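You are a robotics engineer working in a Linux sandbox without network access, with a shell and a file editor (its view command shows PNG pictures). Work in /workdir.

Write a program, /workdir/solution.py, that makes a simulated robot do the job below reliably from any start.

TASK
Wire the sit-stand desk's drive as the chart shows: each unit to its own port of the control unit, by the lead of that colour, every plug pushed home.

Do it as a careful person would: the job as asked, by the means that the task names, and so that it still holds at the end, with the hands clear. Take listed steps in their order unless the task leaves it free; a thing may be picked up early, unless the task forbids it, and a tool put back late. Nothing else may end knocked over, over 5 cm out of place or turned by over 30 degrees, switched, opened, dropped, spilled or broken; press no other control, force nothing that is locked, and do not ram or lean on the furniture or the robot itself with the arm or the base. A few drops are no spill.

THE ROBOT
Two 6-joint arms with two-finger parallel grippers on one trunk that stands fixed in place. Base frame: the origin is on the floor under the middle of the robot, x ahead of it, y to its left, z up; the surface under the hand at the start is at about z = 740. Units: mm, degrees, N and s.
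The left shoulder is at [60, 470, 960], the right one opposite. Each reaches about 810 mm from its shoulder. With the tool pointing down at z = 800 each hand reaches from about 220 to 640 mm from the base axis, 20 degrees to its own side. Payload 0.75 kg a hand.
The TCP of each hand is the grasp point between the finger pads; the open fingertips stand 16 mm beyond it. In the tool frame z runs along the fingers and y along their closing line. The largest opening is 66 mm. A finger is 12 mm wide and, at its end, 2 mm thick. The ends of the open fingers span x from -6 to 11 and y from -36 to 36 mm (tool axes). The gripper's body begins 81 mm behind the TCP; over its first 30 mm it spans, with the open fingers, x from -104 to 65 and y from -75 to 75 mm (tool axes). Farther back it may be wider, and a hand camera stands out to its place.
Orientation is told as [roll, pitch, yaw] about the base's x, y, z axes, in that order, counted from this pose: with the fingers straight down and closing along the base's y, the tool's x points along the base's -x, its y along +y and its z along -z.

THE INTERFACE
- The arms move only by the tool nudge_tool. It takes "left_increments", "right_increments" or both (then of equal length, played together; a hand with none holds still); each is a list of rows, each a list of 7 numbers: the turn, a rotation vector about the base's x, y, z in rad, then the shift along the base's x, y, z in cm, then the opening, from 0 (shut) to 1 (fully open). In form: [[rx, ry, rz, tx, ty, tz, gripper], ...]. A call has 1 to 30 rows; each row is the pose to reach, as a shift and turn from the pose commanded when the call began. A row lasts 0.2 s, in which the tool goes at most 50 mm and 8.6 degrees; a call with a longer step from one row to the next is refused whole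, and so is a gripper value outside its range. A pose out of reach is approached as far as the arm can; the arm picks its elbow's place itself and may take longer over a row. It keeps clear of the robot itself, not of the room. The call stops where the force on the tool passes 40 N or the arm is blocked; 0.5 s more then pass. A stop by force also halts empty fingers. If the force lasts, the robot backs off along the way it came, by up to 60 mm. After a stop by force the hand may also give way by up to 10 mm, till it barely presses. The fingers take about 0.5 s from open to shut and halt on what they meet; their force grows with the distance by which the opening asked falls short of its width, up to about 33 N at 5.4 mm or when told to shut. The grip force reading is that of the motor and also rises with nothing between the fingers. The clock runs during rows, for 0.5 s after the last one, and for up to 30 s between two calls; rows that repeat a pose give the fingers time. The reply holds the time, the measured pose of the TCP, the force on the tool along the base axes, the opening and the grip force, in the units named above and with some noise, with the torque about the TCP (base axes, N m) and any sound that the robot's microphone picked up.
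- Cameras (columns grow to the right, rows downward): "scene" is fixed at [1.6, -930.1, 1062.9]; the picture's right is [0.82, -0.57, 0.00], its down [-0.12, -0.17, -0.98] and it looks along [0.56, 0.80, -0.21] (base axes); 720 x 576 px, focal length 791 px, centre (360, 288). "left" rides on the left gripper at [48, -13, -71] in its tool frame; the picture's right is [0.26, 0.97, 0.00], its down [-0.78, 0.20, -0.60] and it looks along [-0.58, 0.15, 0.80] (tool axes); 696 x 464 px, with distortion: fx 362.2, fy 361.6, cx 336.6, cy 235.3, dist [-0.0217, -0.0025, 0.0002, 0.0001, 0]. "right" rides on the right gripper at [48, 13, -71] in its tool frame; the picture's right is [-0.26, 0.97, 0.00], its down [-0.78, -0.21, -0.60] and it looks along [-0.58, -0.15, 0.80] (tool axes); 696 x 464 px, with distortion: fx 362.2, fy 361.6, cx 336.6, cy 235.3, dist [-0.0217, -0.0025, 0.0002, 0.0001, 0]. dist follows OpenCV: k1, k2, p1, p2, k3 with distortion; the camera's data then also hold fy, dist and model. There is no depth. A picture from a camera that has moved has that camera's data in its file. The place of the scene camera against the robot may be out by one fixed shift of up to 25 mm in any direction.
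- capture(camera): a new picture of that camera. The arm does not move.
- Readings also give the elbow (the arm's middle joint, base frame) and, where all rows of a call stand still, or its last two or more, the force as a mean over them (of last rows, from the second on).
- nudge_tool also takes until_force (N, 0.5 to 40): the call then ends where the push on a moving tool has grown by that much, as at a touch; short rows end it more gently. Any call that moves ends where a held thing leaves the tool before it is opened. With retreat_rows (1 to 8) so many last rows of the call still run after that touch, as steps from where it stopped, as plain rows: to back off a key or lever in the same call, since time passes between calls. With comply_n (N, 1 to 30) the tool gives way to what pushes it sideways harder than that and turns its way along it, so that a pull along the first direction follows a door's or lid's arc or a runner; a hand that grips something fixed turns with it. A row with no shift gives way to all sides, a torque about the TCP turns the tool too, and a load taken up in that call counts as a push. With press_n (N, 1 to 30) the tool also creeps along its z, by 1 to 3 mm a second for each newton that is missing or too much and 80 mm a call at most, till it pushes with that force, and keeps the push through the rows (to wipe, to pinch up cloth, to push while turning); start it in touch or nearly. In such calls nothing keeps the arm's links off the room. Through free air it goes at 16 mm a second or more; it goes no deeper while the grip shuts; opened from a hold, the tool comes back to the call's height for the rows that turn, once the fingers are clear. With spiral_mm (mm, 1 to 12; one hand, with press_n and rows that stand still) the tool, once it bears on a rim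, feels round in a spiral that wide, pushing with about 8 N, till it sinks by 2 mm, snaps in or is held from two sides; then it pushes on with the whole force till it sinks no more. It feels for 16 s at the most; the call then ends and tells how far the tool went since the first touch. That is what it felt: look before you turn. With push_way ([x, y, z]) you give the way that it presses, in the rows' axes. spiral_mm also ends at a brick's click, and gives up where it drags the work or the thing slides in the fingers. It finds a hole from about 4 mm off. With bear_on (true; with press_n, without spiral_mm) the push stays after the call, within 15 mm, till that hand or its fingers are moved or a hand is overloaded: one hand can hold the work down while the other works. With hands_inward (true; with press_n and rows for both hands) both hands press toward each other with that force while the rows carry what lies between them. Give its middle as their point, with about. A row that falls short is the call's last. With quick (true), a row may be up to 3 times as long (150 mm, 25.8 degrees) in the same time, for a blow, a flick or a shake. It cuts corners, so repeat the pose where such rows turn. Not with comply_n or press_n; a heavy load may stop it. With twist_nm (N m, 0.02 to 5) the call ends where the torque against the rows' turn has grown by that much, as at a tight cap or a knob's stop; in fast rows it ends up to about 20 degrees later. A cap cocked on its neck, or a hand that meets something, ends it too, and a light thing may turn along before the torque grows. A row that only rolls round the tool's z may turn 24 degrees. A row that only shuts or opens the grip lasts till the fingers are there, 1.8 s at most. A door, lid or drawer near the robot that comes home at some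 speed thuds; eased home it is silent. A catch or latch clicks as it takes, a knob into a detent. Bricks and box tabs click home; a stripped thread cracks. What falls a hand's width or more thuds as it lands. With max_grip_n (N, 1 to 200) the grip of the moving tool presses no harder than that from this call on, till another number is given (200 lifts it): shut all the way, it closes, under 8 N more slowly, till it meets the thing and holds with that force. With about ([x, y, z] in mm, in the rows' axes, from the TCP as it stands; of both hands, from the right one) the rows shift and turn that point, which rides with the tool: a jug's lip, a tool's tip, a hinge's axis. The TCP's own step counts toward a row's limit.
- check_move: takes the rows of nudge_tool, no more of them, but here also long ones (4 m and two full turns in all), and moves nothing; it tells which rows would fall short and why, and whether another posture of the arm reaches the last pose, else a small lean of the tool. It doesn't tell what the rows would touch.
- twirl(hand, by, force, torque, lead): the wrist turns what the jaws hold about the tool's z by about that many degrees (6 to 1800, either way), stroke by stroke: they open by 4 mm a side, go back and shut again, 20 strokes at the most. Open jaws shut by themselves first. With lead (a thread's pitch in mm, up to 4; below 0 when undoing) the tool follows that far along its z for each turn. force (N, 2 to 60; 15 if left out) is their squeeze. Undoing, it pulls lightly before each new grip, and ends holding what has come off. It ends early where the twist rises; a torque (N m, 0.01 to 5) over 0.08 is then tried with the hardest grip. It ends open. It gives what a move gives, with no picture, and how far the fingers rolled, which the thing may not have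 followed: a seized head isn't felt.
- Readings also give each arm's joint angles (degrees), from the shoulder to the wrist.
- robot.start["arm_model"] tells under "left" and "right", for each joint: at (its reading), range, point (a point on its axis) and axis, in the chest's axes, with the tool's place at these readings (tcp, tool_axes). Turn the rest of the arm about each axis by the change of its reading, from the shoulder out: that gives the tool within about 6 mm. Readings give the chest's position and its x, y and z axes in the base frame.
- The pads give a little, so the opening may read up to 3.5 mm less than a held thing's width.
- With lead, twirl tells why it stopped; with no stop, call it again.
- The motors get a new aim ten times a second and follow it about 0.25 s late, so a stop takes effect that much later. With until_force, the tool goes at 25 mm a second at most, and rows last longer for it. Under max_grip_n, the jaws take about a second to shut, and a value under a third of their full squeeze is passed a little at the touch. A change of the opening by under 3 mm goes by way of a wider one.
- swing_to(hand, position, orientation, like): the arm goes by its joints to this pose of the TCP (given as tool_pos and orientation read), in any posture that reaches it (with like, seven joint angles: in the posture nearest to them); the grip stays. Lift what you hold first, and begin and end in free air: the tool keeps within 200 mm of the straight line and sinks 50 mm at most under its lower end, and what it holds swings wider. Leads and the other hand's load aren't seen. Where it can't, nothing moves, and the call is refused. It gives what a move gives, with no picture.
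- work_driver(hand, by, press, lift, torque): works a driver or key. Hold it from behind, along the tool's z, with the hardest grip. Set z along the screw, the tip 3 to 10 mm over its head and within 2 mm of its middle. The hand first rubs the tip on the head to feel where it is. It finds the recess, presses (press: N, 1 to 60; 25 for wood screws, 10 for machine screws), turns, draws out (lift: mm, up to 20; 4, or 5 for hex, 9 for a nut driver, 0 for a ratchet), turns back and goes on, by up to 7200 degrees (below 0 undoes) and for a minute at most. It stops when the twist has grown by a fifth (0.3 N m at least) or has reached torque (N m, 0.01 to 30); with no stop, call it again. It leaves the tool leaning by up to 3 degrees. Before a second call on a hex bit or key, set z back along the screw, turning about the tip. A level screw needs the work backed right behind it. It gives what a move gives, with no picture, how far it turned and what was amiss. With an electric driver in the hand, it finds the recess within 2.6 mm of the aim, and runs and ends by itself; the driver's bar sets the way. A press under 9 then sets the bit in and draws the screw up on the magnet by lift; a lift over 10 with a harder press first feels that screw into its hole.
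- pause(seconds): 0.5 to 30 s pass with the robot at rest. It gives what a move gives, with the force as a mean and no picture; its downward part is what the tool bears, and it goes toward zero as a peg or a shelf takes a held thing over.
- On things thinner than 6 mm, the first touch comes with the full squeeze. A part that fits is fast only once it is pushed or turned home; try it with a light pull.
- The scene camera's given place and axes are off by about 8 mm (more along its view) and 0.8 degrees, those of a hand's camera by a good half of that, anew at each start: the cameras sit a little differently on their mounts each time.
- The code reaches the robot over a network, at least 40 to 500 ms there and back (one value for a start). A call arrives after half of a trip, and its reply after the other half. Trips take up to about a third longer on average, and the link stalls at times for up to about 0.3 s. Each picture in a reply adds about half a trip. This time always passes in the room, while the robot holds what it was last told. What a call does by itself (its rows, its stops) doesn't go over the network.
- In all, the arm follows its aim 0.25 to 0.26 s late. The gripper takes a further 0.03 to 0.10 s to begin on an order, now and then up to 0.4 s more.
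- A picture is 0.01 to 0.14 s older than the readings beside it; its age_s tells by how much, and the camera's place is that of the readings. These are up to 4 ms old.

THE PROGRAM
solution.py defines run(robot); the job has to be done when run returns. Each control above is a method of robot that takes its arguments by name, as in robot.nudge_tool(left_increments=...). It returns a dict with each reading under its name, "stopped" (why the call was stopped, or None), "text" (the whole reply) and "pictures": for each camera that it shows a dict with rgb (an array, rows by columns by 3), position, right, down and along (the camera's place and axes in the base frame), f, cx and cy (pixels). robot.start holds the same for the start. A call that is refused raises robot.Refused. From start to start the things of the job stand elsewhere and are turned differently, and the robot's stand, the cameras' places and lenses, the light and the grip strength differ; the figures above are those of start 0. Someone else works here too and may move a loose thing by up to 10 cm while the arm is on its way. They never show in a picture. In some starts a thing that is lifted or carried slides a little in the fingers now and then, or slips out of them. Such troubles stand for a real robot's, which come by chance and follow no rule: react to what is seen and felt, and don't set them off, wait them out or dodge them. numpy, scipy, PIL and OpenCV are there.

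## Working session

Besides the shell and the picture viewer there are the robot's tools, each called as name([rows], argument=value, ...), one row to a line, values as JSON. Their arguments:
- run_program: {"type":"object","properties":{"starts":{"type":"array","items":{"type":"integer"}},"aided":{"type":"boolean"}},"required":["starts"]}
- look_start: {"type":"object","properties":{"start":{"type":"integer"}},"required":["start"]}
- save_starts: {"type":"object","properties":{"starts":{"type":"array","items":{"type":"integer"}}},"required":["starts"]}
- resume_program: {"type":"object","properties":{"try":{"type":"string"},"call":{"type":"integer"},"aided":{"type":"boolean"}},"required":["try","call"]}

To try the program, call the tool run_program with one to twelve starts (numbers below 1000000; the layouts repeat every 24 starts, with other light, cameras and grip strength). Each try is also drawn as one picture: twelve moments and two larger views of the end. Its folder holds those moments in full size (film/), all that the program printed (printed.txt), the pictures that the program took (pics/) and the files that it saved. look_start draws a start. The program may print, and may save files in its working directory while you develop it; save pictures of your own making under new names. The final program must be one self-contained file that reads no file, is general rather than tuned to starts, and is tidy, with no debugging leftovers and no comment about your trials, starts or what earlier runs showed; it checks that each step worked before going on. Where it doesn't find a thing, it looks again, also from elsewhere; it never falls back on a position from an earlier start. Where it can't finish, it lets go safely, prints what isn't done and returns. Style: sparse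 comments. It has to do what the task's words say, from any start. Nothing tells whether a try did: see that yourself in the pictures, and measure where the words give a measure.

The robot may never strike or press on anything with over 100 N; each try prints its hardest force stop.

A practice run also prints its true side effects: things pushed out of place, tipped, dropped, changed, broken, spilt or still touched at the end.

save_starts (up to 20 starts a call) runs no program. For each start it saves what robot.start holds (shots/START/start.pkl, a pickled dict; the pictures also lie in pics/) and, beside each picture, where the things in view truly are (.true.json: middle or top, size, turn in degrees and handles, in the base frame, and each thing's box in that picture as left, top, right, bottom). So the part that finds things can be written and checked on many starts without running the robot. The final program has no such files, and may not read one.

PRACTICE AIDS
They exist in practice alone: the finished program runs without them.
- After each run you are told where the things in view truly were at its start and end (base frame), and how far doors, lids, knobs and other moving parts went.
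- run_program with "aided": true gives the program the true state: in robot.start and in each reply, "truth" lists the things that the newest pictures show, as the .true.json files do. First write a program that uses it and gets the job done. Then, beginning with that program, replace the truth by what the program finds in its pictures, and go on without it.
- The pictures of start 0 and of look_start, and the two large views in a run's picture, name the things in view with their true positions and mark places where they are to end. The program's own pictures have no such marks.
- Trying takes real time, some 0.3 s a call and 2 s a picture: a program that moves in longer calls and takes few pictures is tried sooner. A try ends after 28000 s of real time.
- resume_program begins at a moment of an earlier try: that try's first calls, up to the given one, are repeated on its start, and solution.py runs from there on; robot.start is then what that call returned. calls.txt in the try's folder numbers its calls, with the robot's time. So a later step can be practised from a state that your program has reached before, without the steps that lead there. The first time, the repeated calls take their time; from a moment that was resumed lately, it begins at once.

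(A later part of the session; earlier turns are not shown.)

```bash
cd /workdir; ls; wc -l src/*.py dev/*.py; cat build.sh; cat src/p1_geometry.py src/p2_vision.py
```

```text
__pycache__
build.sh
dev
exp
pics
runs
shots
solution.py
src
start0
  272 src/p1_geometry.py
  322 src/p2_vision.py
  159 src/p3_model.py
  142 src/p4_arm.py
  241 src/p5_job.py
    9 dev/a1.py
   13 dev/a2.py
   27 dev/a3.py
  105 dev/ba0.py
   44 dev/ba1.py
   29 dev/ba2.py
   25 dev/ba3.py
   23 dev/ba4.py
   25 dev/ba5.py
   24 dev/base0.py
   67 dev/debug_tail.py
   24 dev/fing.py
   25 dev/fing2.py
   59 dev/fing3.py
   20 dev/geo0.py
   38 dev/kin0.py
   28 dev/layouts.py
   34 dev/lib.py
   14 dev/mont.py
   16 dev/t_board.py
   26 dev/t_dims.py
   41 dev/t_dims2.py
   21 dev/t_est.py
   16 dev/t_fing.py
   17 dev/t_plug.py
 1906 total
#!/bin/sh
cd /workdir
cat src/p*.py > solution.py
[ "$1" = final ] || cat dev/debug_tail.py >> solution.py
python3 -m py_compile solution.py && wc -l solution.py
"""Wires the sit-stand desk's drive: six leads, twelve plugs.

Places are kept in the frame of the board that carries the units: its origin is on the table
under the middle of the control unit's front, x runs into the units, y to the left, z up.
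Poses are 4 x 4 matrices in mm; a twist is a shift in mm and a rotation vector in degrees.
"""
import functools

import cv2
import numpy as np
from scipy.optimize import linear_sum_assignment
from scipy.spatial.transform import Rotation

DOWN = np.diag([-1.0, 1.0, -1.0])
SOCKET_Z, TABLE_Z = 42.0, -1.2

# name: middle y, half width, top z, depth, shade
UNITS = {
    "control unit": (0, 124.8, 59.7, 109.4, "dark"),
    "left column": (390, 47.5, 82.1, 99.7, "pale"),
    "power supply": (280, 32.0, 57.5, 124.7, "dark"),
    "bump sensor": (190, 25.0, 58.2, 59.2, "yellow"),
    "charge pad": (-190, 31.1, 58.0, 79.7, "pale"),
    "keypad": (-280, 28.9, 57.4, 129.1, "dark"),
    "right column": (-390, 47.5, 82.1, 99.7, "pale"),
}

# unit, colour of its lead, port of the control unit, y of that port
CHART = [
    ("left column", "black", "M1", 60),
    ("power supply", "red", "DC", 100),
    ("bump sensor", "yellow", "SENSE", 20),
    ("charge pad", "white", "USB", -20),
    ("keypad", "blue", "KEYS", -100),
    ("right column", "black", "M2", -60),
]

# colour: body (length, width, height), tip (length, width, height), half size of the socket's rim
PLUGS = {
    "black": ((28, 20, 16), (11, 13.8, 9.6), (7.92, 5.63)),
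    "red": ((28, 17, 13), (9, 5.5, 5.5), (3.43, 3.43)),
    "yellow": ((28, 17, 13), (11.5, 11.3, 7.6), (6.9, 4.95)),
    "blue": ((28, 17, 13), (11.5, 11.3, 7.6), (6.9, 4.95)),
    "white": ((28, 17, 13), (11, 11.5, 4.5), (7.01, 3.22)),
}
BOOT = (11.0, 4.4, 2.8)
MIDDLE = np.array([-14.0, 0.0, 0.0])


def pose(place=(0, 0, 0), axes=np.eye(3)):
    axes = np.asarray(axes, float)
    out = np.zeros(np.broadcast_shapes(axes.shape[:-2], np.shape(place)[:-1]) + (4, 4))
    out[..., :3, :3], out[..., :3, 3], out[..., 3, 3] = axes, place, 1
    return out


def euler(roll=0.0, pitch=0.0, yaw=0.0):
    return Rotation.from_euler("xyz", [roll, pitch, yaw], degrees=True).as_matrix()


def angles(at):
    return Rotation.from_matrix(at[:3, :3]).as_euler("xyz", degrees=True)


def inv(at):
    back = np.swapaxes(at[..., :3, :3], -1, -2)
    return pose(-(back @ at[..., :3, 3:])[..., 0], back)


def exp(twist):
    twist = np.asarray(twist, float)
    turn = Rotation.from_rotvec(np.radians(twist[..., 3:]).reshape(-1, 3)).as_matrix()
    return pose(twist[..., :3], turn.reshape(twist.shape[:-1] + (3, 3)))


def log(at):
    turn = Rotation.from_matrix(at[..., :3, :3].reshape(-1, 3, 3)).as_rotvec(degrees=True)
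    return np.concatenate([at[..., :3, 3], turn.reshape(at.shape[:-2] + (3,))], -1)


def adjoint(at):
    axes, (x, y, z) = at[:3, :3], np.radians(at[:3, 3])
    lever = np.array([[0, -z, y], [z, 0, -x], [-y, x, 0]])
    return np.block([[axes, lever @ axes], [np.zeros((3, 3)), axes]])


def apply(at, points):
    return np.asarray(points, float) @ np.swapaxes(at[..., :3, :3], -1, -2) + (
        at[..., None, :3, 3] if at.ndim > 2 else at[:3, 3])


def shifted(at, x=0.0, y=0.0, z=0.0):
    return pose((x, y, z)) @ at


def blend(a, b, share):
    turn = Rotation.from_matrix(b[:3, :3] @ a[:3, :3].T).as_rotvec()
    return pose(a[:3, 3] + share * (b[:3, 3] - a[:3, 3]), Rotation.from_rotvec(share * turn).as_matrix() @ a[:3, :3])


def apart(a, b):
    twist = log(inv(a) @ b)
    return np.linalg.norm(twist[:3]), np.linalg.norm(twist[3:])


def middle(plug):
    return apply(plug, MIDDLE)


def unit(v):
    return v / (np.linalg.norm(v, axis=-1, keepdims=True) + 1e-9)


def spread(*sigmas):
    return np.diag(np.square(np.array(sigmas, float)))


def corners(low, high):
    return np.array([(x, y, z) for x in (low[0], high[0]) for y in (low[1], high[1]) for z in (low[2], high[2])], float)


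STEP, RIM, OUTLINE = 0, 1, 2


class Shape:
    """Sample points on the edges of rounded boxes, rods and drawn lines."""

    def __init__(self):
        self.rows, self.solids = np.zeros((0, 16)), np.zeros((0, 2, 3))

    def add(self, points, along, u=(0, 0, 0), v=(0, 0, 0), radius=0.0, side=0, kind=STEP, weight=1.0):
        rows = np.zeros((len(points), 16))
        rows[:, :3], rows[:, 3:6], rows[:, 6:9], rows[:, 9:12] = points, along, u, v
        rows[:, 12], rows[:, 13:] = radius, (side, kind, weight)
        self.rows = np.vstack([self.rows, rows])

    def solid(self, low, high, inset):
        self.solids = np.concatenate([self.solids, [[np.add(low, inset), np.subtract(high, inset)]]])

    def line(self, a, b, count, **how):
        a, b = np.array(a, float), np.array(b, float)
        self.add(a + (np.arange(count)[:, None] + 0.5) / count * (b - a), unit(b - a), **how)

    def box(self, low, high, radius, counts, **how):
        inner, axes = np.array([np.add(low, radius), np.subtract(high, radius)], float), np.eye(3)
        for k, i, j in ((0, 1, 2), (1, 0, 2), (2, 0, 1)):
            for si, sj in ((0, 0), (0, 1), (1, 0), (1, 1)):
                ends = inner.copy()
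                ends[:, i], ends[:, j] = inner[si, i], inner[sj, j]
                self.line(*ends, counts[k], u=axes[i] * (2 * si - 1), v=axes[j] * (2 * sj - 1), radius=radius, **how)
        self.solid(low, high, 0.5 * radius + 0.05)

    def rod(self, x0, x1, r0, r1, count, **how):
        radius = r0 + (np.arange(count) + 0.5) / count * (r1 - r0)
        for side in (-1, 1):
            self.line((x0, 0, 0), (x1, 0, 0), count, radius=radius, side=side, **how)

    def edges(self, eye):
        """What shows from the eye: points, directions, outward normals, kinds, weights, row numbers."""
        base, along, u, v = (self.rows[:, k:k + 3] for k in (0, 3, 6, 9))
        radius, side, kind, weight = self.rows[:, 12:].T
        sight = eye - base
        a, b = (sight * u).sum(1), (sight * v).sum(1)
        rounded = np.abs(v).sum(1) > 0
        crease = rounded & (a > 0) & (b > 0)
        out = unit(np.where(crease[:, None], u + v, np.abs(b)[:, None] * u + np.abs(a)[:, None] * v))
        out = np.where(side[:, None] != 0, side[:, None] * unit(np.cross(along, sight)), out)
        points = base + radius[:, None] * out
        ray = eye - points
        ray[np.abs(ray) < 1e-9] = 1e-9
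        hits = (self.solids[None] - points[:, None, None]) / ray[:, None, None]
        enter, leave = hits.min(2).max(2), hits.max(2).min(2)
        hidden = ((enter < leave) & (leave > 0) & (enter < 1)).any(1) | (rounded & (a < 0) & (b < 0))
        keep = np.nonzero(~hidden)[0]
        kind, weight = np.where(crease, STEP, kind), np.where(crease, 0.15, 1) * weight
        return points[keep], along[keep], out[keep], kind[keep], weight[keep], keep


def sockets():
    """Every socket: its name, its y, the colour of its lead and the unit that has it."""
    for name, colour, port, y in CHART:
        yield port, y, colour, "control unit"
        yield name, UNITS[name][0], colour, name


def board_shape():
    shape = Shape()
    shape.solid((-2, -460, -5), (120, 460, 12), 0.6)
    shape.line((-2.0, -457, 0.8), (-2.0, 457, 0.8), 180)
    shape.line((-2.1, -457, 10.6), (-2.1, 457, 10.6), 180, weight=0.2)
    for y in (-459.5, 459.5):
        shape.line((2, y, 11.8), (110, y, 11.8), 20, weight=0.5)
    for y, half, top, depth, _ in UNITS.values():
        counts = [int(size / 4) - 1 for size in (depth, 2 * half, top - 12)]
        shape.box((0, y - half, 12), (depth, y + half, top), 3.3, counts)
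    for _, y, colour, owner in sockets():
        dark = UNITS[owner][4] == "dark"
        w, h = np.array(PLUGS[colour][2]) - (0 if dark else 0.43)
        how = dict(kind=RIM if dark else STEP, weight=2.0)
        if colour == "red":
            c, s = np.cos(np.arange(16) * np.pi / 8), np.sin(np.arange(16) * np.pi / 8)
            shape.add(np.c_[0 * c, y + w * c, SOCKET_Z + w * s], np.c_[0 * c, -s, c], **how)
            continue
        for k in (-1, 1):
            shape.line((0, y - w + 1, SOCKET_Z + k * h), (0, y + w - 1, SOCKET_Z + k * h), 6, **how)
            shape.line((0, y + k * w, SOCKET_Z - h + 1), (0, y + k * w, SOCKET_Z + h - 1), 4, **how)
    return shape


def board_patches():
    """Points on the faces of the board and units, with the faces' normals and shades."""
    found = []

    def face(origin, a, b, normal, shade):
        i, j = np.meshgrid(*[(np.arange(n) + 0.5) / n for n in (max(1, round(np.linalg.norm(e) / 9)) for e in (a, b))])
        found.extend((origin + s * np.array(a) + t * np.array(b), normal, shade) for s, t in zip(i.ravel(), j.ravel()))

    face((-2, -460, 0), (0, 920, 0), (0, 0, 12), (-1, 0, 0), "wood")
    sides = sorted([-460, 460] + [y + k * half for y, half, *_ in UNITS.values() for k in (-1, 1)])
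    for low, high in zip(sides[::2], sides[1::2]):
        face((0, low, 12), (0, high - low, 0), (36, 0, 0), (0, 0, 1), "wood")
    face((-22, -480, 0), (0, 960, 0), (18, 0, 0), (0, 0, 1), "pale")
    for y, half, top, depth, shade in UNITS.values():
        face((0, y - half, 12), (0, 2 * half, 0), (0, 0, top - 12), (-1, 0, 0), shade)
        face((0, y - half, top), (0, 2 * half, 0), (54, 0, 0), (0, 0, 1), shade)
    return [np.array(column) for column in zip(*found)]


def plug_shape(colour):
    """The plug's frame: origin in the middle of the body's front, x along the tip, z up."""
    (length, width, height), (tip, tip_w, tip_h), _ = PLUGS[colour]
    shape = Shape()
    shape.box((-length, -width / 2, -height / 2), (0, width / 2, height / 2), 1.8, (12, 10, 6), kind=OUTLINE)
    shape.rod(-length - BOOT[0], -length, BOOT[2], BOOT[1], 6, kind=OUTLINE, weight=0.6)
    shape.solid((-length - 25, -3.6, -3.6), (-length, 3.6, 3.6), 0)
    shape.rows = shape.rows[~((shape.rows[:, 13] == 0) & (shape.rows[:, 0] < -length))]
    if colour == "red":
        shape.rod(0, tip - 2, tip_w / 2, tip_w / 2, 4, weight=0.4)
    else:
        shape.box((-1, -tip_w / 2, -tip_h / 2), (tip, tip_w / 2, tip_h / 2), 0.4, (5, 6, 3), weight=0.5)
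    return shape


def plug_hull(colour):
    (length, width, height), (tip, tip_w, tip_h), _ = PLUGS[colour]
    return [corners((-length, -width / 2, -height / 2), (0, width / 2, height / 2)),
            corners((0, -tip_w / 2, -tip_h / 2), (tip, tip_w / 2, tip_h / 2)),
            corners((-length - 25, -4, -4), (-length, 4, 4))]


# Outline of a finger in tool axes, y counted from its pad: back edge, end, front edge.
FINGER = np.array([(17.2, 15.6, -20), (9.8, 1.4, 14.8), (11.6, 0.1, 13.5), (0.6, 0.0, 13.0), (-12.2, 3.4, -25)])
FINGERTIP = np.array([6.0, 0.0, 14.0])


def finger_shape(gap):
    shape = Shape()
    for side in (-1, 1):
        p = (FINGER + (0, gap / 2, 0)) * (1, side, 1)
        for a, b, count in ((p[0], p[1], 30), (p[2], p[3], 10), (p[3], p[4], 40)):
            shape.line(a + 0.05 * (b - a), b - 0.05 * (b - a), count, side=side, kind=OUTLINE)
    return shape


def finger_hulls(gap):
    blade = np.vstack([FINGER, [(20, 21, -33), (-24, 6.5, -60), (-10, 30, -60), (18, 5, -33)]])
    knuckle = corners((-10, 7, -62), (14, 30, -34)).tolist() + corners((14, 7, -62), (27, 30, -41)).tolist()
    return [(np.array(part) + (0, gap / 2, 0)) * (1, side, 1) for side in (-1, 1) for part in (blade, knuckle)]


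BOARD, PATCHES = board_shape(), board_patches()
PLUG_SHAPES = {colour: plug_shape(colour) for colour in PLUGS}


# How each colour stands out from the table, as weights on the square roots of red, green and blue.
TINTS = {
    "black": (-0.6, -0.6, -0.6),
    "white": (1.6, 1.6, 1.6),
    "red": (2.6, -2.6, 0.0),
    "yellow": (1.0, 1.0, -2.0),
    "blue": (-2.6, 0.0, 2.6),
}
RANDOM = np.random.default_rng(0)


def ramp(x, low, high):
    return np.clip((x - low) / (high - low), 0, 1)


def hues(tone):
    """How well each pixel matches each lead's colour, from 0 to 1."""
    grey = tone.mean(-1) + 1e-3
    a, b = (tone[..., 0] - tone[..., 1]) / grey, (tone[..., 1] - tone[..., 2]) / grey
    plain = 1 - ramp(np.hypot(a, b), 0.1, 0.2)
    return {
        "red": ramp(a - b, 0.12, 0.32),
        "yellow": ramp(b - 1.5 * a, 0.1, 0.25),
        "blue": ramp(-b, 0.08, 0.2),
        "black": plain * (1 - ramp(grey, 0.66, 0.8)),
        "white": plain * ramp(grey, 1.01, 1.07),
    }


class Picture:
    def __init__(self, shot):
        self.rgb = np.asarray(shot["rgb"])
        self.size = np.array(self.rgb.shape[1::-1])
        self.focal = np.array([shot["f"], shot.get("fy", shot["f"])])
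        self.centre = np.array([shot["cx"], shot["cy"]])
        self.dist = np.array(shot.get("dist", np.zeros(5)), float)
        axes = Rotation.from_matrix(np.array([shot["right"], shot["down"], shot["along"]], float).T).as_matrix()
        self.read = pose(shot["position"], axes)
        self.covered = np.zeros(self.rgb.shape[:2], np.uint8)
        self.camera = None
        self.balance(np.percentile(self.rgb[:120].reshape(-1, 3), 70, axis=0))

    def balance(self, table):
        self.tone = cv2.GaussianBlur(np.sqrt(self.rgb / table).astype(np.float32), (0, 0), 0.7)

    def project(self, points):
        xy = points[..., :2] / np.maximum(points[..., 2:], 5)
        x, y = xy[..., 0], xy[..., 1]
        k1, k2, p1, p2, k3 = self.dist
        r = np.minimum(x * x + y * y, 2.5)
        scale = 1 + r * (k1 + r * (k2 + r * k3))
        bent = np.stack([x * scale + 2 * p1 * x * y + p2 * (r + 2 * x * x),
                         y * scale + p1 * (r + 2 * y * y) + 2 * p2 * x * y], -1)
        return bent * self.focal + self.centre

    def sample(self, image, uv):
        flat = uv.reshape(-1, uv.shape[-2], 2).astype(np.float32)
        got = cv2.remap(image, flat, None, cv2.INTER_LINEAR, borderMode=cv2.BORDER_REPLICATE)
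        return got.reshape(uv.shape[:-1] + image.shape[2:])

    def shows(self, uv, covered=None):
        inside = ((uv > 2) & (uv < self.size - 3)).all(-1)
        u, v = np.moveaxis(np.clip(uv, 0, self.size - 1).astype(int), -1, 0)
        return inside & ((self.covered if covered is None else covered)[v, u] == 0)

    def silhouette(self, at, hulls, margin):
        mask = np.zeros_like(self.covered)
        for hull in hulls:
            points = apply(at, hull)
            if (points[:, 2] > 10).any():
                outline = cv2.convexHull(np.clip(self.project(points), -4000, 4000).astype(np.int32))
                cv2.fillConvexPoly(mask, outline, 1)
        kernel = cv2.getStructuringElement(cv2.MORPH_ELLIPSE, (2 * abs(margin) + 1,) * 2)
        return (cv2.dilate if margin > 0 else cv2.erode)(mask, kernel)

    def tint(self, colour):
        return self.tone @ np.array(TINTS[colour], np.float32)

    def shades(self):
        red, green, blue = np.moveaxis(self.tone, -1, 0)
        light = green + 0.02
        warm = (red - blue) / light
        plain = 1 - ramp(np.abs(warm), 0.1, 0.2)
        return {
            "wood": ramp(warm, 0.12, 0.22) * (1 - ramp(warm, 0.5, 0.62)) * ramp(light, 0.35, 0.5),
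            "yellow": ramp(warm, 0.5, 0.62) * ramp(light, 0.45, 0.6) * (1 - ramp(red / light, 1.3, 1.45)),
            "dark": 1 - ramp(light, 0.58, 0.72),
            "pale": plain * ramp(light, 0.58, 0.72),
        }


class Fit:
    """A shape's pose in the camera's frame, fitted to the edges in one picture."""

    def __init__(self, picture, shape, prior, cov, colour=None, covered=None, farthest=520):
        self.picture, self.shape, self.prior, self.cov = picture, shape, prior, cov
        self.colour, self.covered, self.farthest = colour, covered, farthest
        self.at, self.info, self.pull = prior, np.zeros((6, 6)), np.zeros(6)
        self.share, self.count, self.score = 0.0, 0, 0.0

    def visible(self):
        points, along, out, kind, weight, rows = self.shape.edges(inv(self.at)[:3, 3])
        seen = apply(self.at, points)
        uv = self.picture.project(seen)
        ok = self.picture.shows(uv, self.covered) & (seen[:, 2] > 25) & (np.linalg.norm(seen, axis=1) < self.farthest)
        run = unit(self.picture.project(apply(self.at, points + 0.2 * along)) - uv)
        normal = run[:, ::-1] * (-1, 1)
        outward = ((self.picture.project(apply(self.at, points + 0.2 * out)) - uv) * normal).sum(1)
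        normal *= np.where(outward < 0, -1, 1)[:, None]
        return [x[ok] for x in (points, uv, run, normal, kind, weight, rows)]

    def search(self, score, levels, count=500, cov=None):
        """Narrowing random search; score(poses, level) rates many poses at once."""
        root = np.linalg.cholesky(self.cov if cov is None else cov)
        start, best = self.at, np.zeros((1, 6))
        for n, level in enumerate(levels):
            if n == 0:
                trials = RANDOM.normal(size=(3 * count, 6))
            else:
                scatter = np.linalg.cholesky(np.cov(best.T) * 0.3 + np.eye(6) * (0.3 * 0.6 ** n) ** 2)
                trials = best[RANDOM.integers(len(best), size=count)] + RANDOM.normal(size=(count, 6)) @ scatter.T
            trials = np.vstack([best, trials])
            rating = score(start @ exp(trials @ root.T), level) - 0.003 * (trials ** 2).sum(1)
            order = np.argsort(-rating)[:20]
            best, self.score = trials[order], rating[order[0]]
        self.at = start @ exp(root @ best[0])
        return self

    def search_outline(self, levels, count=400, cov=None, cap=0.35):
        points, _, _, normal, kind, weight, _ = self.visible()
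        points, normal, weight = (x[kind == OUTLINE] for x in (points, normal, weight))
        if len(points) < 10:
            return self
        tint = self.picture.tint(self.colour)
        blurred = {level: cv2.GaussianBlur(tint, (0, 0), 0.5 * level) for level in set(levels)}

        def score(poses, level):
            uv = self.picture.project(apply(poses, points))
            inner, outer = (self.picture.sample(blurred[level], uv + k * level * normal) for k in (-1, 1))
            rise = np.tanh((inner - outer) / cap) * self.picture.shows(uv, self.covered)
            return rise @ weight / weight.sum()

        return self.search(score, levels, count, cov)

    def search_steps(self, levels, count=300, cov=None):
        points, _, _, normal, kind, weight, _ = self.visible()
        chosen = RANDOM.permutation(np.nonzero((kind == STEP) & (weight > 0.4))[0])[:260]
        if len(chosen) < 10:
            return self
        points, normal = points[chosen], normal[chosen]
        blurred = {level: cv2.GaussianBlur(self.picture.tone, (0, 0), 0.5 * level) for level in set(levels)}

        def score(poses, level):
            uv = self.picture.project(apply(poses, points))
            inner, outer = (self.picture.sample(blurred[level], uv + k * level * normal) for k in (-0.7, 0.7))
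            rise = np.tanh(np.linalg.norm(inner - outer, axis=-1) / 0.25)
            return 3 * np.where(self.picture.shows(uv, self.covered), rise, 0.3).mean(1)

        return self.search(score, levels, count, cov)

    def match(self, reach):
        points, uv, run, normal, kind, weight, rows = self.visible()
        if len(points) == 0:
            return points, uv, normal, weight, rows
        steps = np.arange(-reach - 2, reach + 2.1, 0.5)
        line = uv[:, None] + steps[:, None] * normal[:, None]
        tone = sum(self.picture.sample(self.picture.tone, line + k * run[:, None]) for k in (-1.3, 0, 1.3)) / 3
        change = tone[:, 2:-6] - tone[:, 6:-2]
        strength = np.linalg.norm(change, axis=2)
        if self.colour:
            signed = change @ unit(np.array(TINTS[self.colour]))
            strength = np.where(kind[:, None] == OUTLINE, np.maximum(signed, 0.4 * strength), strength)
        before, after = tone[:, :-8], tone[:, 8:]
        ridge = 3 * (tone[:, 4:-4] - 0.5 * np.maximum(before, after) - 0.25 * (before + after)).mean(2)
        strength, steps = np.where(kind[:, None] == RIM, ridge, strength), steps[4:-4]
        left, mid, right = strength[:, :-2], strength[:, 1:-1], strength[:, 2:]
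        peaks = np.where((mid >= left) & (mid > right), np.maximum(mid, 0), 0)
        k = np.argmax(np.sqrt(peaks) * np.exp(-0.5 * (steps[1:-1] / (0.9 * reach)) ** 2), axis=1)
        left, mid, right, peak = (x[np.arange(len(k)), k] for x in (left, mid, right, peaks))
        offset = steps[k + 1] + 0.25 * np.clip((left - right) / np.minimum(left - 2 * mid + right, -1e-6), -2, 2)
        return points, uv + offset[:, None] * normal, normal, weight * ramp(peak, 0.015, 0.07), rows

    def refine(self, reaches):
        stiff = np.linalg.inv(self.cov)
        nudges = exp(0.01 * np.eye(6))
        for reach in reaches:
            points, target, normal, weight, self.rows = self.match(reach)
            self.count = len(points)
            if self.count < 8:
                self.share = 0.0
                break
            for _ in range(3):
                uv = self.picture.project(apply(self.at, points))
                slope = ((self.picture.project(apply(self.at @ nudges, points)) - uv) * normal).sum(2).T / 0.01
                self.miss = ((target - uv) * normal).sum(1)
                trust = weight / (1 + (self.miss / max(0.3 * reach, 0.7)) ** 2) * min(1, 3 / reach)
                trust *= min(1, 100 / (trust.sum() + 1e-6))
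                self.info = slope.T @ (slope * trust[:, None])
                pull = slope.T @ (trust * self.miss)
                step = np.linalg.solve(self.info + stiff, pull + stiff @ log(inv(self.at) @ self.prior))
                self.at, self.pull = self.at @ exp(step), pull - self.info @ step
            self.good = (np.abs(self.miss) < 1.0) & (weight > 0)
            full = self.shape.rows[self.rows, 15]
            self.share = float((np.minimum(weight / 0.15, full) * self.good).sum() / full.sum())
        return self

    def strain(self):
        """How far the fit has left its prior, in standard deviations."""
        away = log(inv(self.prior) @ self.at)
        return float(np.sqrt(away @ np.linalg.solve(self.cov, away)))

    def search_board(self, levels=(12, 9, 6, 4, 3, 2), count=900):
        points, _, shade = PATCHES
        picture, maps = self.picture, self.picture.shades()
        near = np.linalg.norm(apply(self.at, points), axis=1) < self.farthest + 100
        chosen = RANDOM.permutation(np.nonzero(near)[0])[:420]
        worth = {"wood": 1.0, "yellow": 2.0, "dark": 1.0, "pale": 0.5}

        def score(poses, level):
            total = 0
            for name, image in maps.items():
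                part = points[chosen[shade[chosen] == name]]
                if len(part):
                    votes = np.where(picture.covered, 0, 2 * image - 1).astype(np.float32)
                    votes = np.pad(cv2.GaussianBlur(votes, (0, 0), 0.6 * level), 1)
                    total = total + worth[name] * picture.sample(votes, picture.project(apply(poses, part)) + 1).sum(1)
            return 3 * total / len(chosen)

        return self.search(score, levels, count) if len(chosen) > 20 else self


def fit_board(picture, prior, cov, lost=False):
    """The board in the camera's frame, searched for the more widely the worse the fit is."""
    best = Fit(picture, BOARD, prior, cov).refine((8, 6, 4, 3, 2, 2))
    for attempt in range(8 if lost else 2):
        if best.share > (0.84 if lost else 0.72) and not (lost and attempt == 0):
            break
        fit = Fit(picture, BOARD, prior, cov, farthest=620 if lost else 520)
        if lost and attempt % 4 == 0:
            fit.search_board(count=600)
        elif attempt:
            fit.at = best.at
        points = fit.visible()[0]
        if len(points) < 30:
            continue
        centre = np.median(points, axis=0)
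        about, sight = adjoint(pose(centre)), np.r_[12 * unit(centre - inv(fit.at)[:3, 3]), 0, 0, 0]
        near = about @ spread(4, 4, 4, 2, 4, 1.5) @ about.T + np.outer(sight, sight)
        fit.search_steps((6, 5, 4, 3, 2, 2), cov=near if lost else np.linalg.inv(np.linalg.inv(near) + np.linalg.inv(4 * cov)))
        best = max(best, fit.refine((3, 3, 2, 2)), key=lambda f: f.share * min(f.count, 400))
    return best


def lying(colour, x, y, yaw):
    return pose((x, y, TABLE_Z + PLUGS[colour][0][2] / 2), euler(yaw=yaw))


def fit_plug(picture, colour, prior, cov, levels=(6, 4, 3, 2), covered=None):
    """A plug in the camera's frame. Its cov counts from the middle of its body."""
    about = adjoint(pose(MIDDLE))
    fit = Fit(picture, PLUG_SHAPES[colour], prior, about @ cov @ about.T, colour, covered)
    return fit.search_outline(levels, count=250).refine((3, 2, 2))


class Plan:
    """The table in front of the board as seen from above, one cell a millimetre."""

    ORIGIN, SHAPE = np.array([-300, -640]), (298, 1280)

    def __init__(self, picture):
        self.picture = picture
        cells = np.moveaxis(np.indices(self.SHAPE), 0, -1) + self.ORIGIN
        seen = apply(inv(picture.camera), np.dstack([cells, np.full(self.SHAPE, 8.0)]))
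        uv = picture.project(seen)
        self.seen = picture.shows(uv) & (seen[..., 2] > 30) & (np.linalg.norm(seen, axis=2) < 470)
        bare = self.seen & (cells[..., 0] > -260) & (np.abs(cells[..., 1]) < 520)
        if bare.sum() > 500:
            picture.balance(np.percentile(picture.sample(picture.rgb, uv)[bare], 60, axis=0))
        tone = picture.sample(picture.tone, uv)
        grey = np.where(self.seen, np.clip(150 * tone.mean(2), 0, 255), 150).astype(np.uint8)
        filled = cv2.morphologyEx(cv2.medianBlur(grey, 5), cv2.MORPH_CLOSE, np.ones((21, 21), np.uint8))
        tone /= np.clip(cv2.medianBlur(filled, 61) / 150, 0.72, 1.2)[..., None]
        self.hues = {colour: (match * self.seen).astype(np.float32) for colour, match in hues(tone).items()}

    def guesses(self, colour):
        """Likely places of plugs: thick spots of that colour, with the best fitting heading."""
        match = self.hues[colour]
        thick = cv2.distanceTransform((cv2.medianBlur(match, 3) > 0.5).astype(np.uint8), cv2.DIST_L2, 5)
        votes = np.pad((2 * match - 1) * self.seen, 60).astype(np.float32)
        half = PLUGS[colour][0][1] / 2
        x, y = np.mgrid[-42:43, -42:43]
        for _ in range(10):
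            i, j = np.unravel_index(np.argmax(thick), thick.shape)
            if thick[i, j] < 5:
                return
            cv2.circle(thick, (int(j), int(i)), 17, 0, -1)
            found = []
            for yaw in range(-180, 180, 12):
                c, s = np.cos(np.radians(yaw)), np.sin(np.radians(yaw))
                along, across = c * x + s * y, np.abs(c * y - s * x)
                body = (np.abs(along) < 14) & (across < half)
                tail = (along < -14) & (along > -38) & (across < 2.5)
                ring = (along > -36) & (along < 26) & (across < half + 8) & ~body & ~((along < 0) & (across < 6))
                model = body / body.sum() + 0.4 * tail / tail.sum() - ring / ring.sum()
                rating = cv2.matchTemplate(votes[i + 6:i + 115, j + 6:j + 115], model.astype(np.float32), cv2.TM_CCORR)
                di, dj = np.unravel_index(np.argmax(rating), rating.shape)
                place = self.ORIGIN + (i + di - 12, j + dj - 12) - MIDDLE[0] * np.array([c, s])
                found.append((rating[di, dj] + 0.08 * c, *place, yaw))
            rating, *where = max(found)
            if rating > 1.0:
                yield rating, lying(colour, *where)

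    def plugs(self, colour):
        picture, found = self.picture, []
        for rating, guess in self.guesses(colour):
            fit = fit_plug(picture, colour, inv(picture.camera) @ guess, spread(3, 3, 1, 3, 3, 7))
            at = picture.camera @ fit.at
            if fit.count > 40 and all(np.linalg.norm(middle(at) - middle(other)) > 12 for other, *_ in found):
                found.append((at, fit, rating))
        return found
```

```bash
cd /workdir; cat src/p3_model.py src/p4_arm.py
```

```text
JOINTS = [0, 1, 3, 4, 5, 6]
SIDES = ("left", "right")


def read_tool(reply, side):
    return pose(reply[side + "_tool_pos"], euler(*reply[side + "_orientation"]) @ DOWN)


class Chain:
    """An arm's kinematics as its readings tell them."""

    def __init__(self, model, chest):
        self.rest, self.limits = np.array(model["at"])[JOINTS], np.array(model["range"])[JOINTS]
        self.points, self.axes = np.array(model["point"])[JOINTS] + chest, unit(np.array(model["axis"])[JOINTS])
        self.tool = pose(np.add(model["tcp"], chest), Rotation.from_matrix(np.transpose(model["tool_axes"])).as_matrix())

    def links(self, q):
        turns = Rotation.from_rotvec(self.axes * np.radians(q - self.rest)[:, None]).as_matrix()
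        axes, points, turned, moved = np.zeros((6, 3)), np.zeros((6, 3)), np.eye(3), np.zeros(3)
        for k, turn in enumerate(turns):
            axes[k], points[k] = turned @ self.axes[k], turned @ self.points[k] + moved
            turned = turned @ turn
            moved = points[k] - turned @ self.points[k]
        return pose(moved, turned) @ self.tool, points, axes

    def forward(self, q):
        return self.links(q)[0]

    def slope(self, q):
        """The tool's twist, in its own axes, for a degree of each joint."""
        at, points, axes = self.links(q)
        return np.hstack([np.radians(np.cross(axes, at[:3, 3] - points)) @ at[:3, :3], axes @ at[:3, :3]]).T

    def load(self, q):
        """Rough torque of gravity on each joint, N m."""
        at, points, axes = self.links(q)
        masses = np.array([(points[1] + points[2]) / 2, (points[2] + points[4]) / 2, apply(at, (10, 0, -120))])
        lever = np.array([(masses[k:] - point).sum(0) for point, k in zip(points, (0, 0, 1, 2, 2, 2))])
        return (np.cross(lever, (0, 0, -0.0085)) * axes).sum(1)

    def solve(self, goal, q, forward=None):
        """Joint angles near q for a tool pose, or None."""
        for _ in range(30):
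            miss = log(inv((forward or self.forward)(q)) @ goal)
            if np.abs(miss).max() < 0.005:
                return q
            slope = self.slope(q)
            step = np.linalg.solve(slope.T @ slope + 1e-4 * np.eye(6), slope.T @ miss)
            q = q + step * min(1, 20 / np.abs(step).max())
        return None

    def sharpen(self, at, q):
        """Joint readings are coarse; the tool's pose tells them more finely."""
        weight, fine = np.diag([44, 44, 44, 200, 200, 200]), q
        for _ in range(3):
            slope = self.slope(fine)
            pull = slope.T @ weight @ log(inv(self.forward(fine)) @ at) + 10 * (q - fine)
            fine = fine + np.linalg.solve(slope.T @ weight @ slope + 10 * np.eye(6), pull)
        return fine

    def stretch(self, q):
        points = self.links(q)[1]
        return np.linalg.norm(points[4] - points[1])


class Belief:
    """Kalman filter for the board's place and for how the arms and cameras differ from their readings.

    For each arm it holds joint offsets, joint flex under gravity, a passing error of the joints
    and the camera's mounting error.
    """

    OFFSET, FLEX, PLAY, MOUNT = (np.arange(6) + 6 * k for k in range(4))
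    PLAY_SIGMA = np.array([0.08, 0.08, 0.08, 0.2, 0.2, 0.2])

    def __init__(self, start):
        self.chains = {s: Chain(start["arm_model"][s], np.array(start["chest position"])) for s in SIDES}
        self.given = {s: inv(read_tool(start, s)) @ Picture(start["pictures"][s]).read for s in SIDES}
        self.board, self.placed = pose((500, 0, 740)), False
        self.first, self.last = dict(left=6, right=30), {}
        arm = [1.5, 1.5, 2, 3.5, 3.5, 3.5] + [0.3, 0.3, 0.4, 1, 1, 1] + list(self.PLAY_SIGMA) + [3, 3, 4, 1, 1, 1]
        self.x, self.cov = np.zeros(54), spread(50, 130, 3, 0.2, 0.2, 4, *arm, *arm)

    def base(self, x=None):
        return self.board @ exp((self.x if x is None else x)[:6])

    def tool(self, side, q, x=None):
        """Where the tool truly is, on the board."""
        chain, own = self.chains[side], (self.x if x is None else x)[self.first[side]:]
        true = q + own[self.OFFSET] + own[self.FLEX] * chain.load(q) + own[self.PLAY]
        return inv(self.base(x)) @ chain.forward(true)

    def mount(self, side, x=None):
        return self.given[side] @ exp((self.x if x is None else x)[self.first[side] + self.MOUNT])

    def camera(self, side, q, x=None):
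        return self.tool(side, q, x) @ self.mount(side, x)

    def joints(self, side, goal, near):
        return self.chains[side].solve(goal, near, lambda q: self.tool(side, q))

    def travel(self, side, q):
        keep = np.exp(-np.abs(q - self.last.get(side, q)).sum() / 25 - 0.02)
        play, self.last[side] = self.first[side] + self.PLAY, q
        self.x[play] *= keep
        self.cov[play] *= keep
        self.cov[:, play] *= keep
        self.cov[play, play] += (1 - keep ** 2) * self.PLAY_SIGMA ** 2

    def linear(self, view, x):
        at = view(x)
        return at, log(inv(at) @ np.array([view(x + 0.01 * e) for e in np.eye(len(x))])).T / 0.01

    def expect(self, view):
        at, slope = self.linear(view, self.x)
        return at, slope @ self.cov @ slope.T

    def absorb(self, view, fit, floor=np.zeros((6, 6))):
        x = self.x
        for _ in range(3):
            at, slope = self.linear(view, x)
            away = log(inv(fit.at) @ at) + slope @ (self.x - x)
            gain = self.cov @ slope.T @ np.linalg.inv(np.eye(6) + fit.info @ (slope @ self.cov @ slope.T + floor))
            x, before = self.x + gain @ (fit.pull - fit.info @ away), x
            if np.abs(x - before).max() < 0.5:
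                break
        cov = self.cov - gain @ fit.info @ slope @ self.cov
        self.x, self.cov = x, (cov + cov.T) / 2

    def see_fingers(self, side, picture, gap):
        def view(x):
            return inv(self.mount(side, x))

        at, cov = self.expect(view)
        floor = spread(0.3, 0.3, 0.3, 0.3, 0.3, 0.3)
        fit = Fit(picture, finger_shape(gap), at, cov + floor, "black")
        fit.search_outline((12, 8, 6, 4, 3, 2), cap=0.15).refine((4, 3, 2, 2))
        if fit.share > 0.7:
            self.absorb(view, fit, floor)
        return fit.share > 0.7

    def see_board(self, side, q, picture):
        def view(x):
            return inv(self.camera(side, q, x))

        self.travel(side, q)
        at, cov = self.expect(view)
        about = adjoint(inv(at) @ inv(self.mount(side)))
        fit = fit_board(picture, at, 2 * cov + about @ spread(0.5, 0.5, 0.5, 0.2, 0.2, 0.2) @ about.T, not self.placed)
        good = fit.share > 0.75 and fit.count > 250 if not self.placed else fit.share > 0.55 and fit.count > 15
        if good and not self.placed:
            found = picture.read @ fit.at
            self.board, self.placed = pose((*found[:2, 3], 741)), True
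        if good:
            self.absorb(view, fit)
        picture.camera = self.camera(side, q)
        return fit if good else None


class Setback(Exception):
    """A step didn't work and may be tried again."""


class Arm:
    """Moves one arm by true poses on the board, making up for sag and friction in its joints.

    A Kalman filter learns by how much the command must lead each joint: a passing bias, a share
    for gravity and a share for friction. It also learns where the command itself stands.
    """

    BIAS, SAG, DRAG, AIM = (np.arange(6) + 6 * k for k in range(4))
    FRICTION = np.array([0.14, 0.9, 0.45, 0.15, 0.18, 0.17])
    STIFFNESS = np.array([90, 125, 160, 80, 90, 12])
    JITTER = spread(0.45, 0.45, 0.45, 0.04, 0.04, 0.04)

    def __init__(self, robot, belief, side):
        self.robot, self.belief, self.side, self.chain = robot, belief, side, belief.chains[side]
        self.sign = 1 if side == "left" else -1
        self.take(robot.start)
        self.aim, self.opening = read_tool(robot.start, side), 66.0
        self.lead = np.r_[np.zeros(6), 0, -0.14, -0.12, -1, -1, 0, self.FRICTION, np.zeros(6)]
        self.doubt = spread(*[0.1] * 6, 0, 0.04, 0.04, 0.7, 0.7, 0, *0.25 * self.FRICTION, 6, 6, 8, 1, 1, 1)
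        self.way, self.finger_views = np.zeros(6), 0

    def take(self, reply):
        self.reply, self.gap = reply, reply[self.side + "_finger_gap"]
        self.force, self.snapped = np.array(reply[self.side + "_contact_force"]), "snap" in reply["text"]
        self.q = self.chain.sharpen(read_tool(reply, self.side), np.array(reply[self.side + "_joint angles"])[JOINTS])

    @property
    def tool(self):
        return self.belief.tool(self.side, self.q)

    def command(self, q, way):
        return q + self.lead[self.BIAS] + self.lead[self.SAG] * self.chain.load(q) + self.lead[self.DRAG] * way

    def lose_aim(self, aim):
        self.aim = aim
        self.doubt[self.AIM] = self.doubt[:, self.AIM] = 0
        self.doubt[self.AIM, self.AIM] = np.square([6, 6, 8, 1, 1, 1])

    def send(self, commands, openings, **options):
        """Plays joint commands; tells whether they ran to their end."""
        poses, last = [], self.aim
        for command, opening in zip(commands, openings):
            goal = self.chain.forward(command)
            distance, angle = apart(last, goal)
            parts = int(max(distance / 48, angle / 8.3)) + 1
            poses += [(blend(last, goal, (k + 1) / parts), opening) for k in range(parts)]
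            last = goal
        for first in range(0, len(poses), 30):
            rows = [[*Rotation.from_matrix(at[:3, :3] @ self.aim[:3, :3].T).as_rotvec(),
                     *(at[:3, 3] - self.aim[:3, 3]) / 10, opening / 66] for at, opening in poses[first:first + 30]]
            self.take(self.robot.nudge_tool(**{self.side + "_increments": np.array(rows).tolist()}, **options))
            self.aim, self.opening = poses[first:first + 30][-1]
            if self.reply["stopped"] or "out of reach" in self.reply["text"]:
                self.lose_aim(read_tool(self.reply, self.side))
                return False
        return True

    def route(self, goals, pace):
        path, at = [self.q], self.tool
        for n, goal in enumerate(goals):
            distance, angle = apart(at, goal)
            steps = int(max(distance / pace, angle / 6)) + 1
            shares = list(np.arange(1, steps + 1) / steps)
            if n == len(goals) - 1 and distance / steps > 6:
                shares.insert(-1, 1 - 0.25 / steps)
            for share in shares:
                q = self.belief.joints(self.side, blend(at, goal, share), path[-1])
                if q is None or self.chain.stretch(q) > 603 or (np.abs(q[3:]) > (172, 120, 172)).any():
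                    raise Setback("out of reach")
                path.append(q)
            at = goal

    def move(self, *goals, opening=None, pace=35, free=True):
        """Straight lines through the goals."""
        path = self.route(goals, pace)
        way, run, commands = np.zeros(6), np.zeros(6), []
        for before, q in zip(path, path[1:]):
            step = q - before
            turned = (np.abs(step) > 0.025 / (len(path) - 1)) & (np.sign(step) != way)
            way, run = np.where(turned, np.sign(step), way), np.where(turned, 0, run) + np.abs(step)
            commands.append(self.command(q, way))
        if len(commands) > 2:
            commands.append(commands[-1])
        self.way, travel = way, np.abs(path[-1] - path[0])
        self.doubt[self.BIAS, self.BIAS] += (0.002 * travel.sum() + 0.008) ** 2
        self.doubt[self.DRAG, self.DRAG] += ((0.0003 * travel.sum() + 0.002) * self.FRICTION) ** 2
        if not self.send(commands, [self.opening if opening is None else opening] * len(commands)):
            raise Setback(self.reply["stopped"] or "out of reach")
        if free:
            direct, moved = run > np.abs(np.diff(path, axis=0)).sum(0) - 0.05, self.q - path[0]
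            self.learn(commands[-1], np.where(direct, np.where(np.abs(moved) > 0.06, np.sign(moved), way), way * (run > 0.8)))

    def learn(self, command, way):
        """Joints that were sliding tell their lead."""
        into = np.linalg.inv(self.chain.slope(self.q))
        aimed = into @ np.block([[self.aim[:3, :3].T, np.zeros((3, 3))], [np.zeros((3, 3)), np.eye(3)]])
        told = way != 0
        slope = np.hstack([np.eye(6), np.diag(self.chain.load(self.q)), np.diag(way), -aimed])[told]
        noise = (into @ self.JITTER @ into.T + 0.03 ** 2 * np.eye(6))[told][:, told]
        gain = self.doubt @ slope.T @ np.linalg.inv(slope @ self.doubt @ slope.T + noise)
        self.lead += gain @ (command - self.command(self.q, way))[told]
        self.doubt -= gain @ slope @ self.doubt
        self.lead[self.DRAG] = np.clip(self.lead[self.DRAG], 0.5 * self.FRICTION, 2 * self.FRICTION)
        self.aim = shifted(self.aim @ exp(self.lead[self.AIM] * (0, 0, 0, 1, 1, 1)), *self.lead[self.AIM[:3]])
        self.lead[self.AIM] = 0

    def push(self, goal, held, force):
        """Goes to the goal and bends the joints so that they push along the held plug's axis."""
        q = self.route([goal], 50)[-1]
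        slope = adjoint(inv(held)) @ self.chain.slope(q)
        self.way = np.clip(15 * np.linalg.solve(slope, np.eye(6)[0]), -1, 1)
        command = self.command(q, self.way) + force * slope[0] * 3.283 / self.STIFFNESS
        before = self.chain.solve(self.aim, self.q)
        return self.send([(before + command) / 2, command, command], [self.opening] * 3)

    def grip(self, opening):
        hold = self.chain.solve(self.aim, self.q)
        self.send([hold] * 3, [opening] * 3)

    def look(self, plugs=(), held=None):
        """A picture with the camera's true place. Plugs on the board and in the hand are masked."""
        picture = Picture(self.robot.capture(camera=self.side)["pictures"][self.side])
        self.q = self.chain.sharpen(picture.read @ inv(self.belief.given[self.side]), self.q)
        return self.study(picture, plugs, held)

    def study(self, picture, plugs=(), held=None):
        if self.gap > 60 and self.finger_views < 3:
            self.finger_views += self.belief.see_fingers(self.side, picture, self.gap)
        tool = inv(self.belief.mount(self.side))
        picture.fingers = picture.silhouette(tool, finger_hulls(self.gap), 4)
        picture.covered = picture.fingers.copy()
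        for colour, at in [(colour, inv(self.tool) @ at) for colour, at in plugs] + [held] * bool(held):
            picture.covered |= picture.silhouette(tool @ at, plug_hull(colour), 5)
        picture.board = self.belief.see_board(self.side, self.q, picture)
        return picture
```

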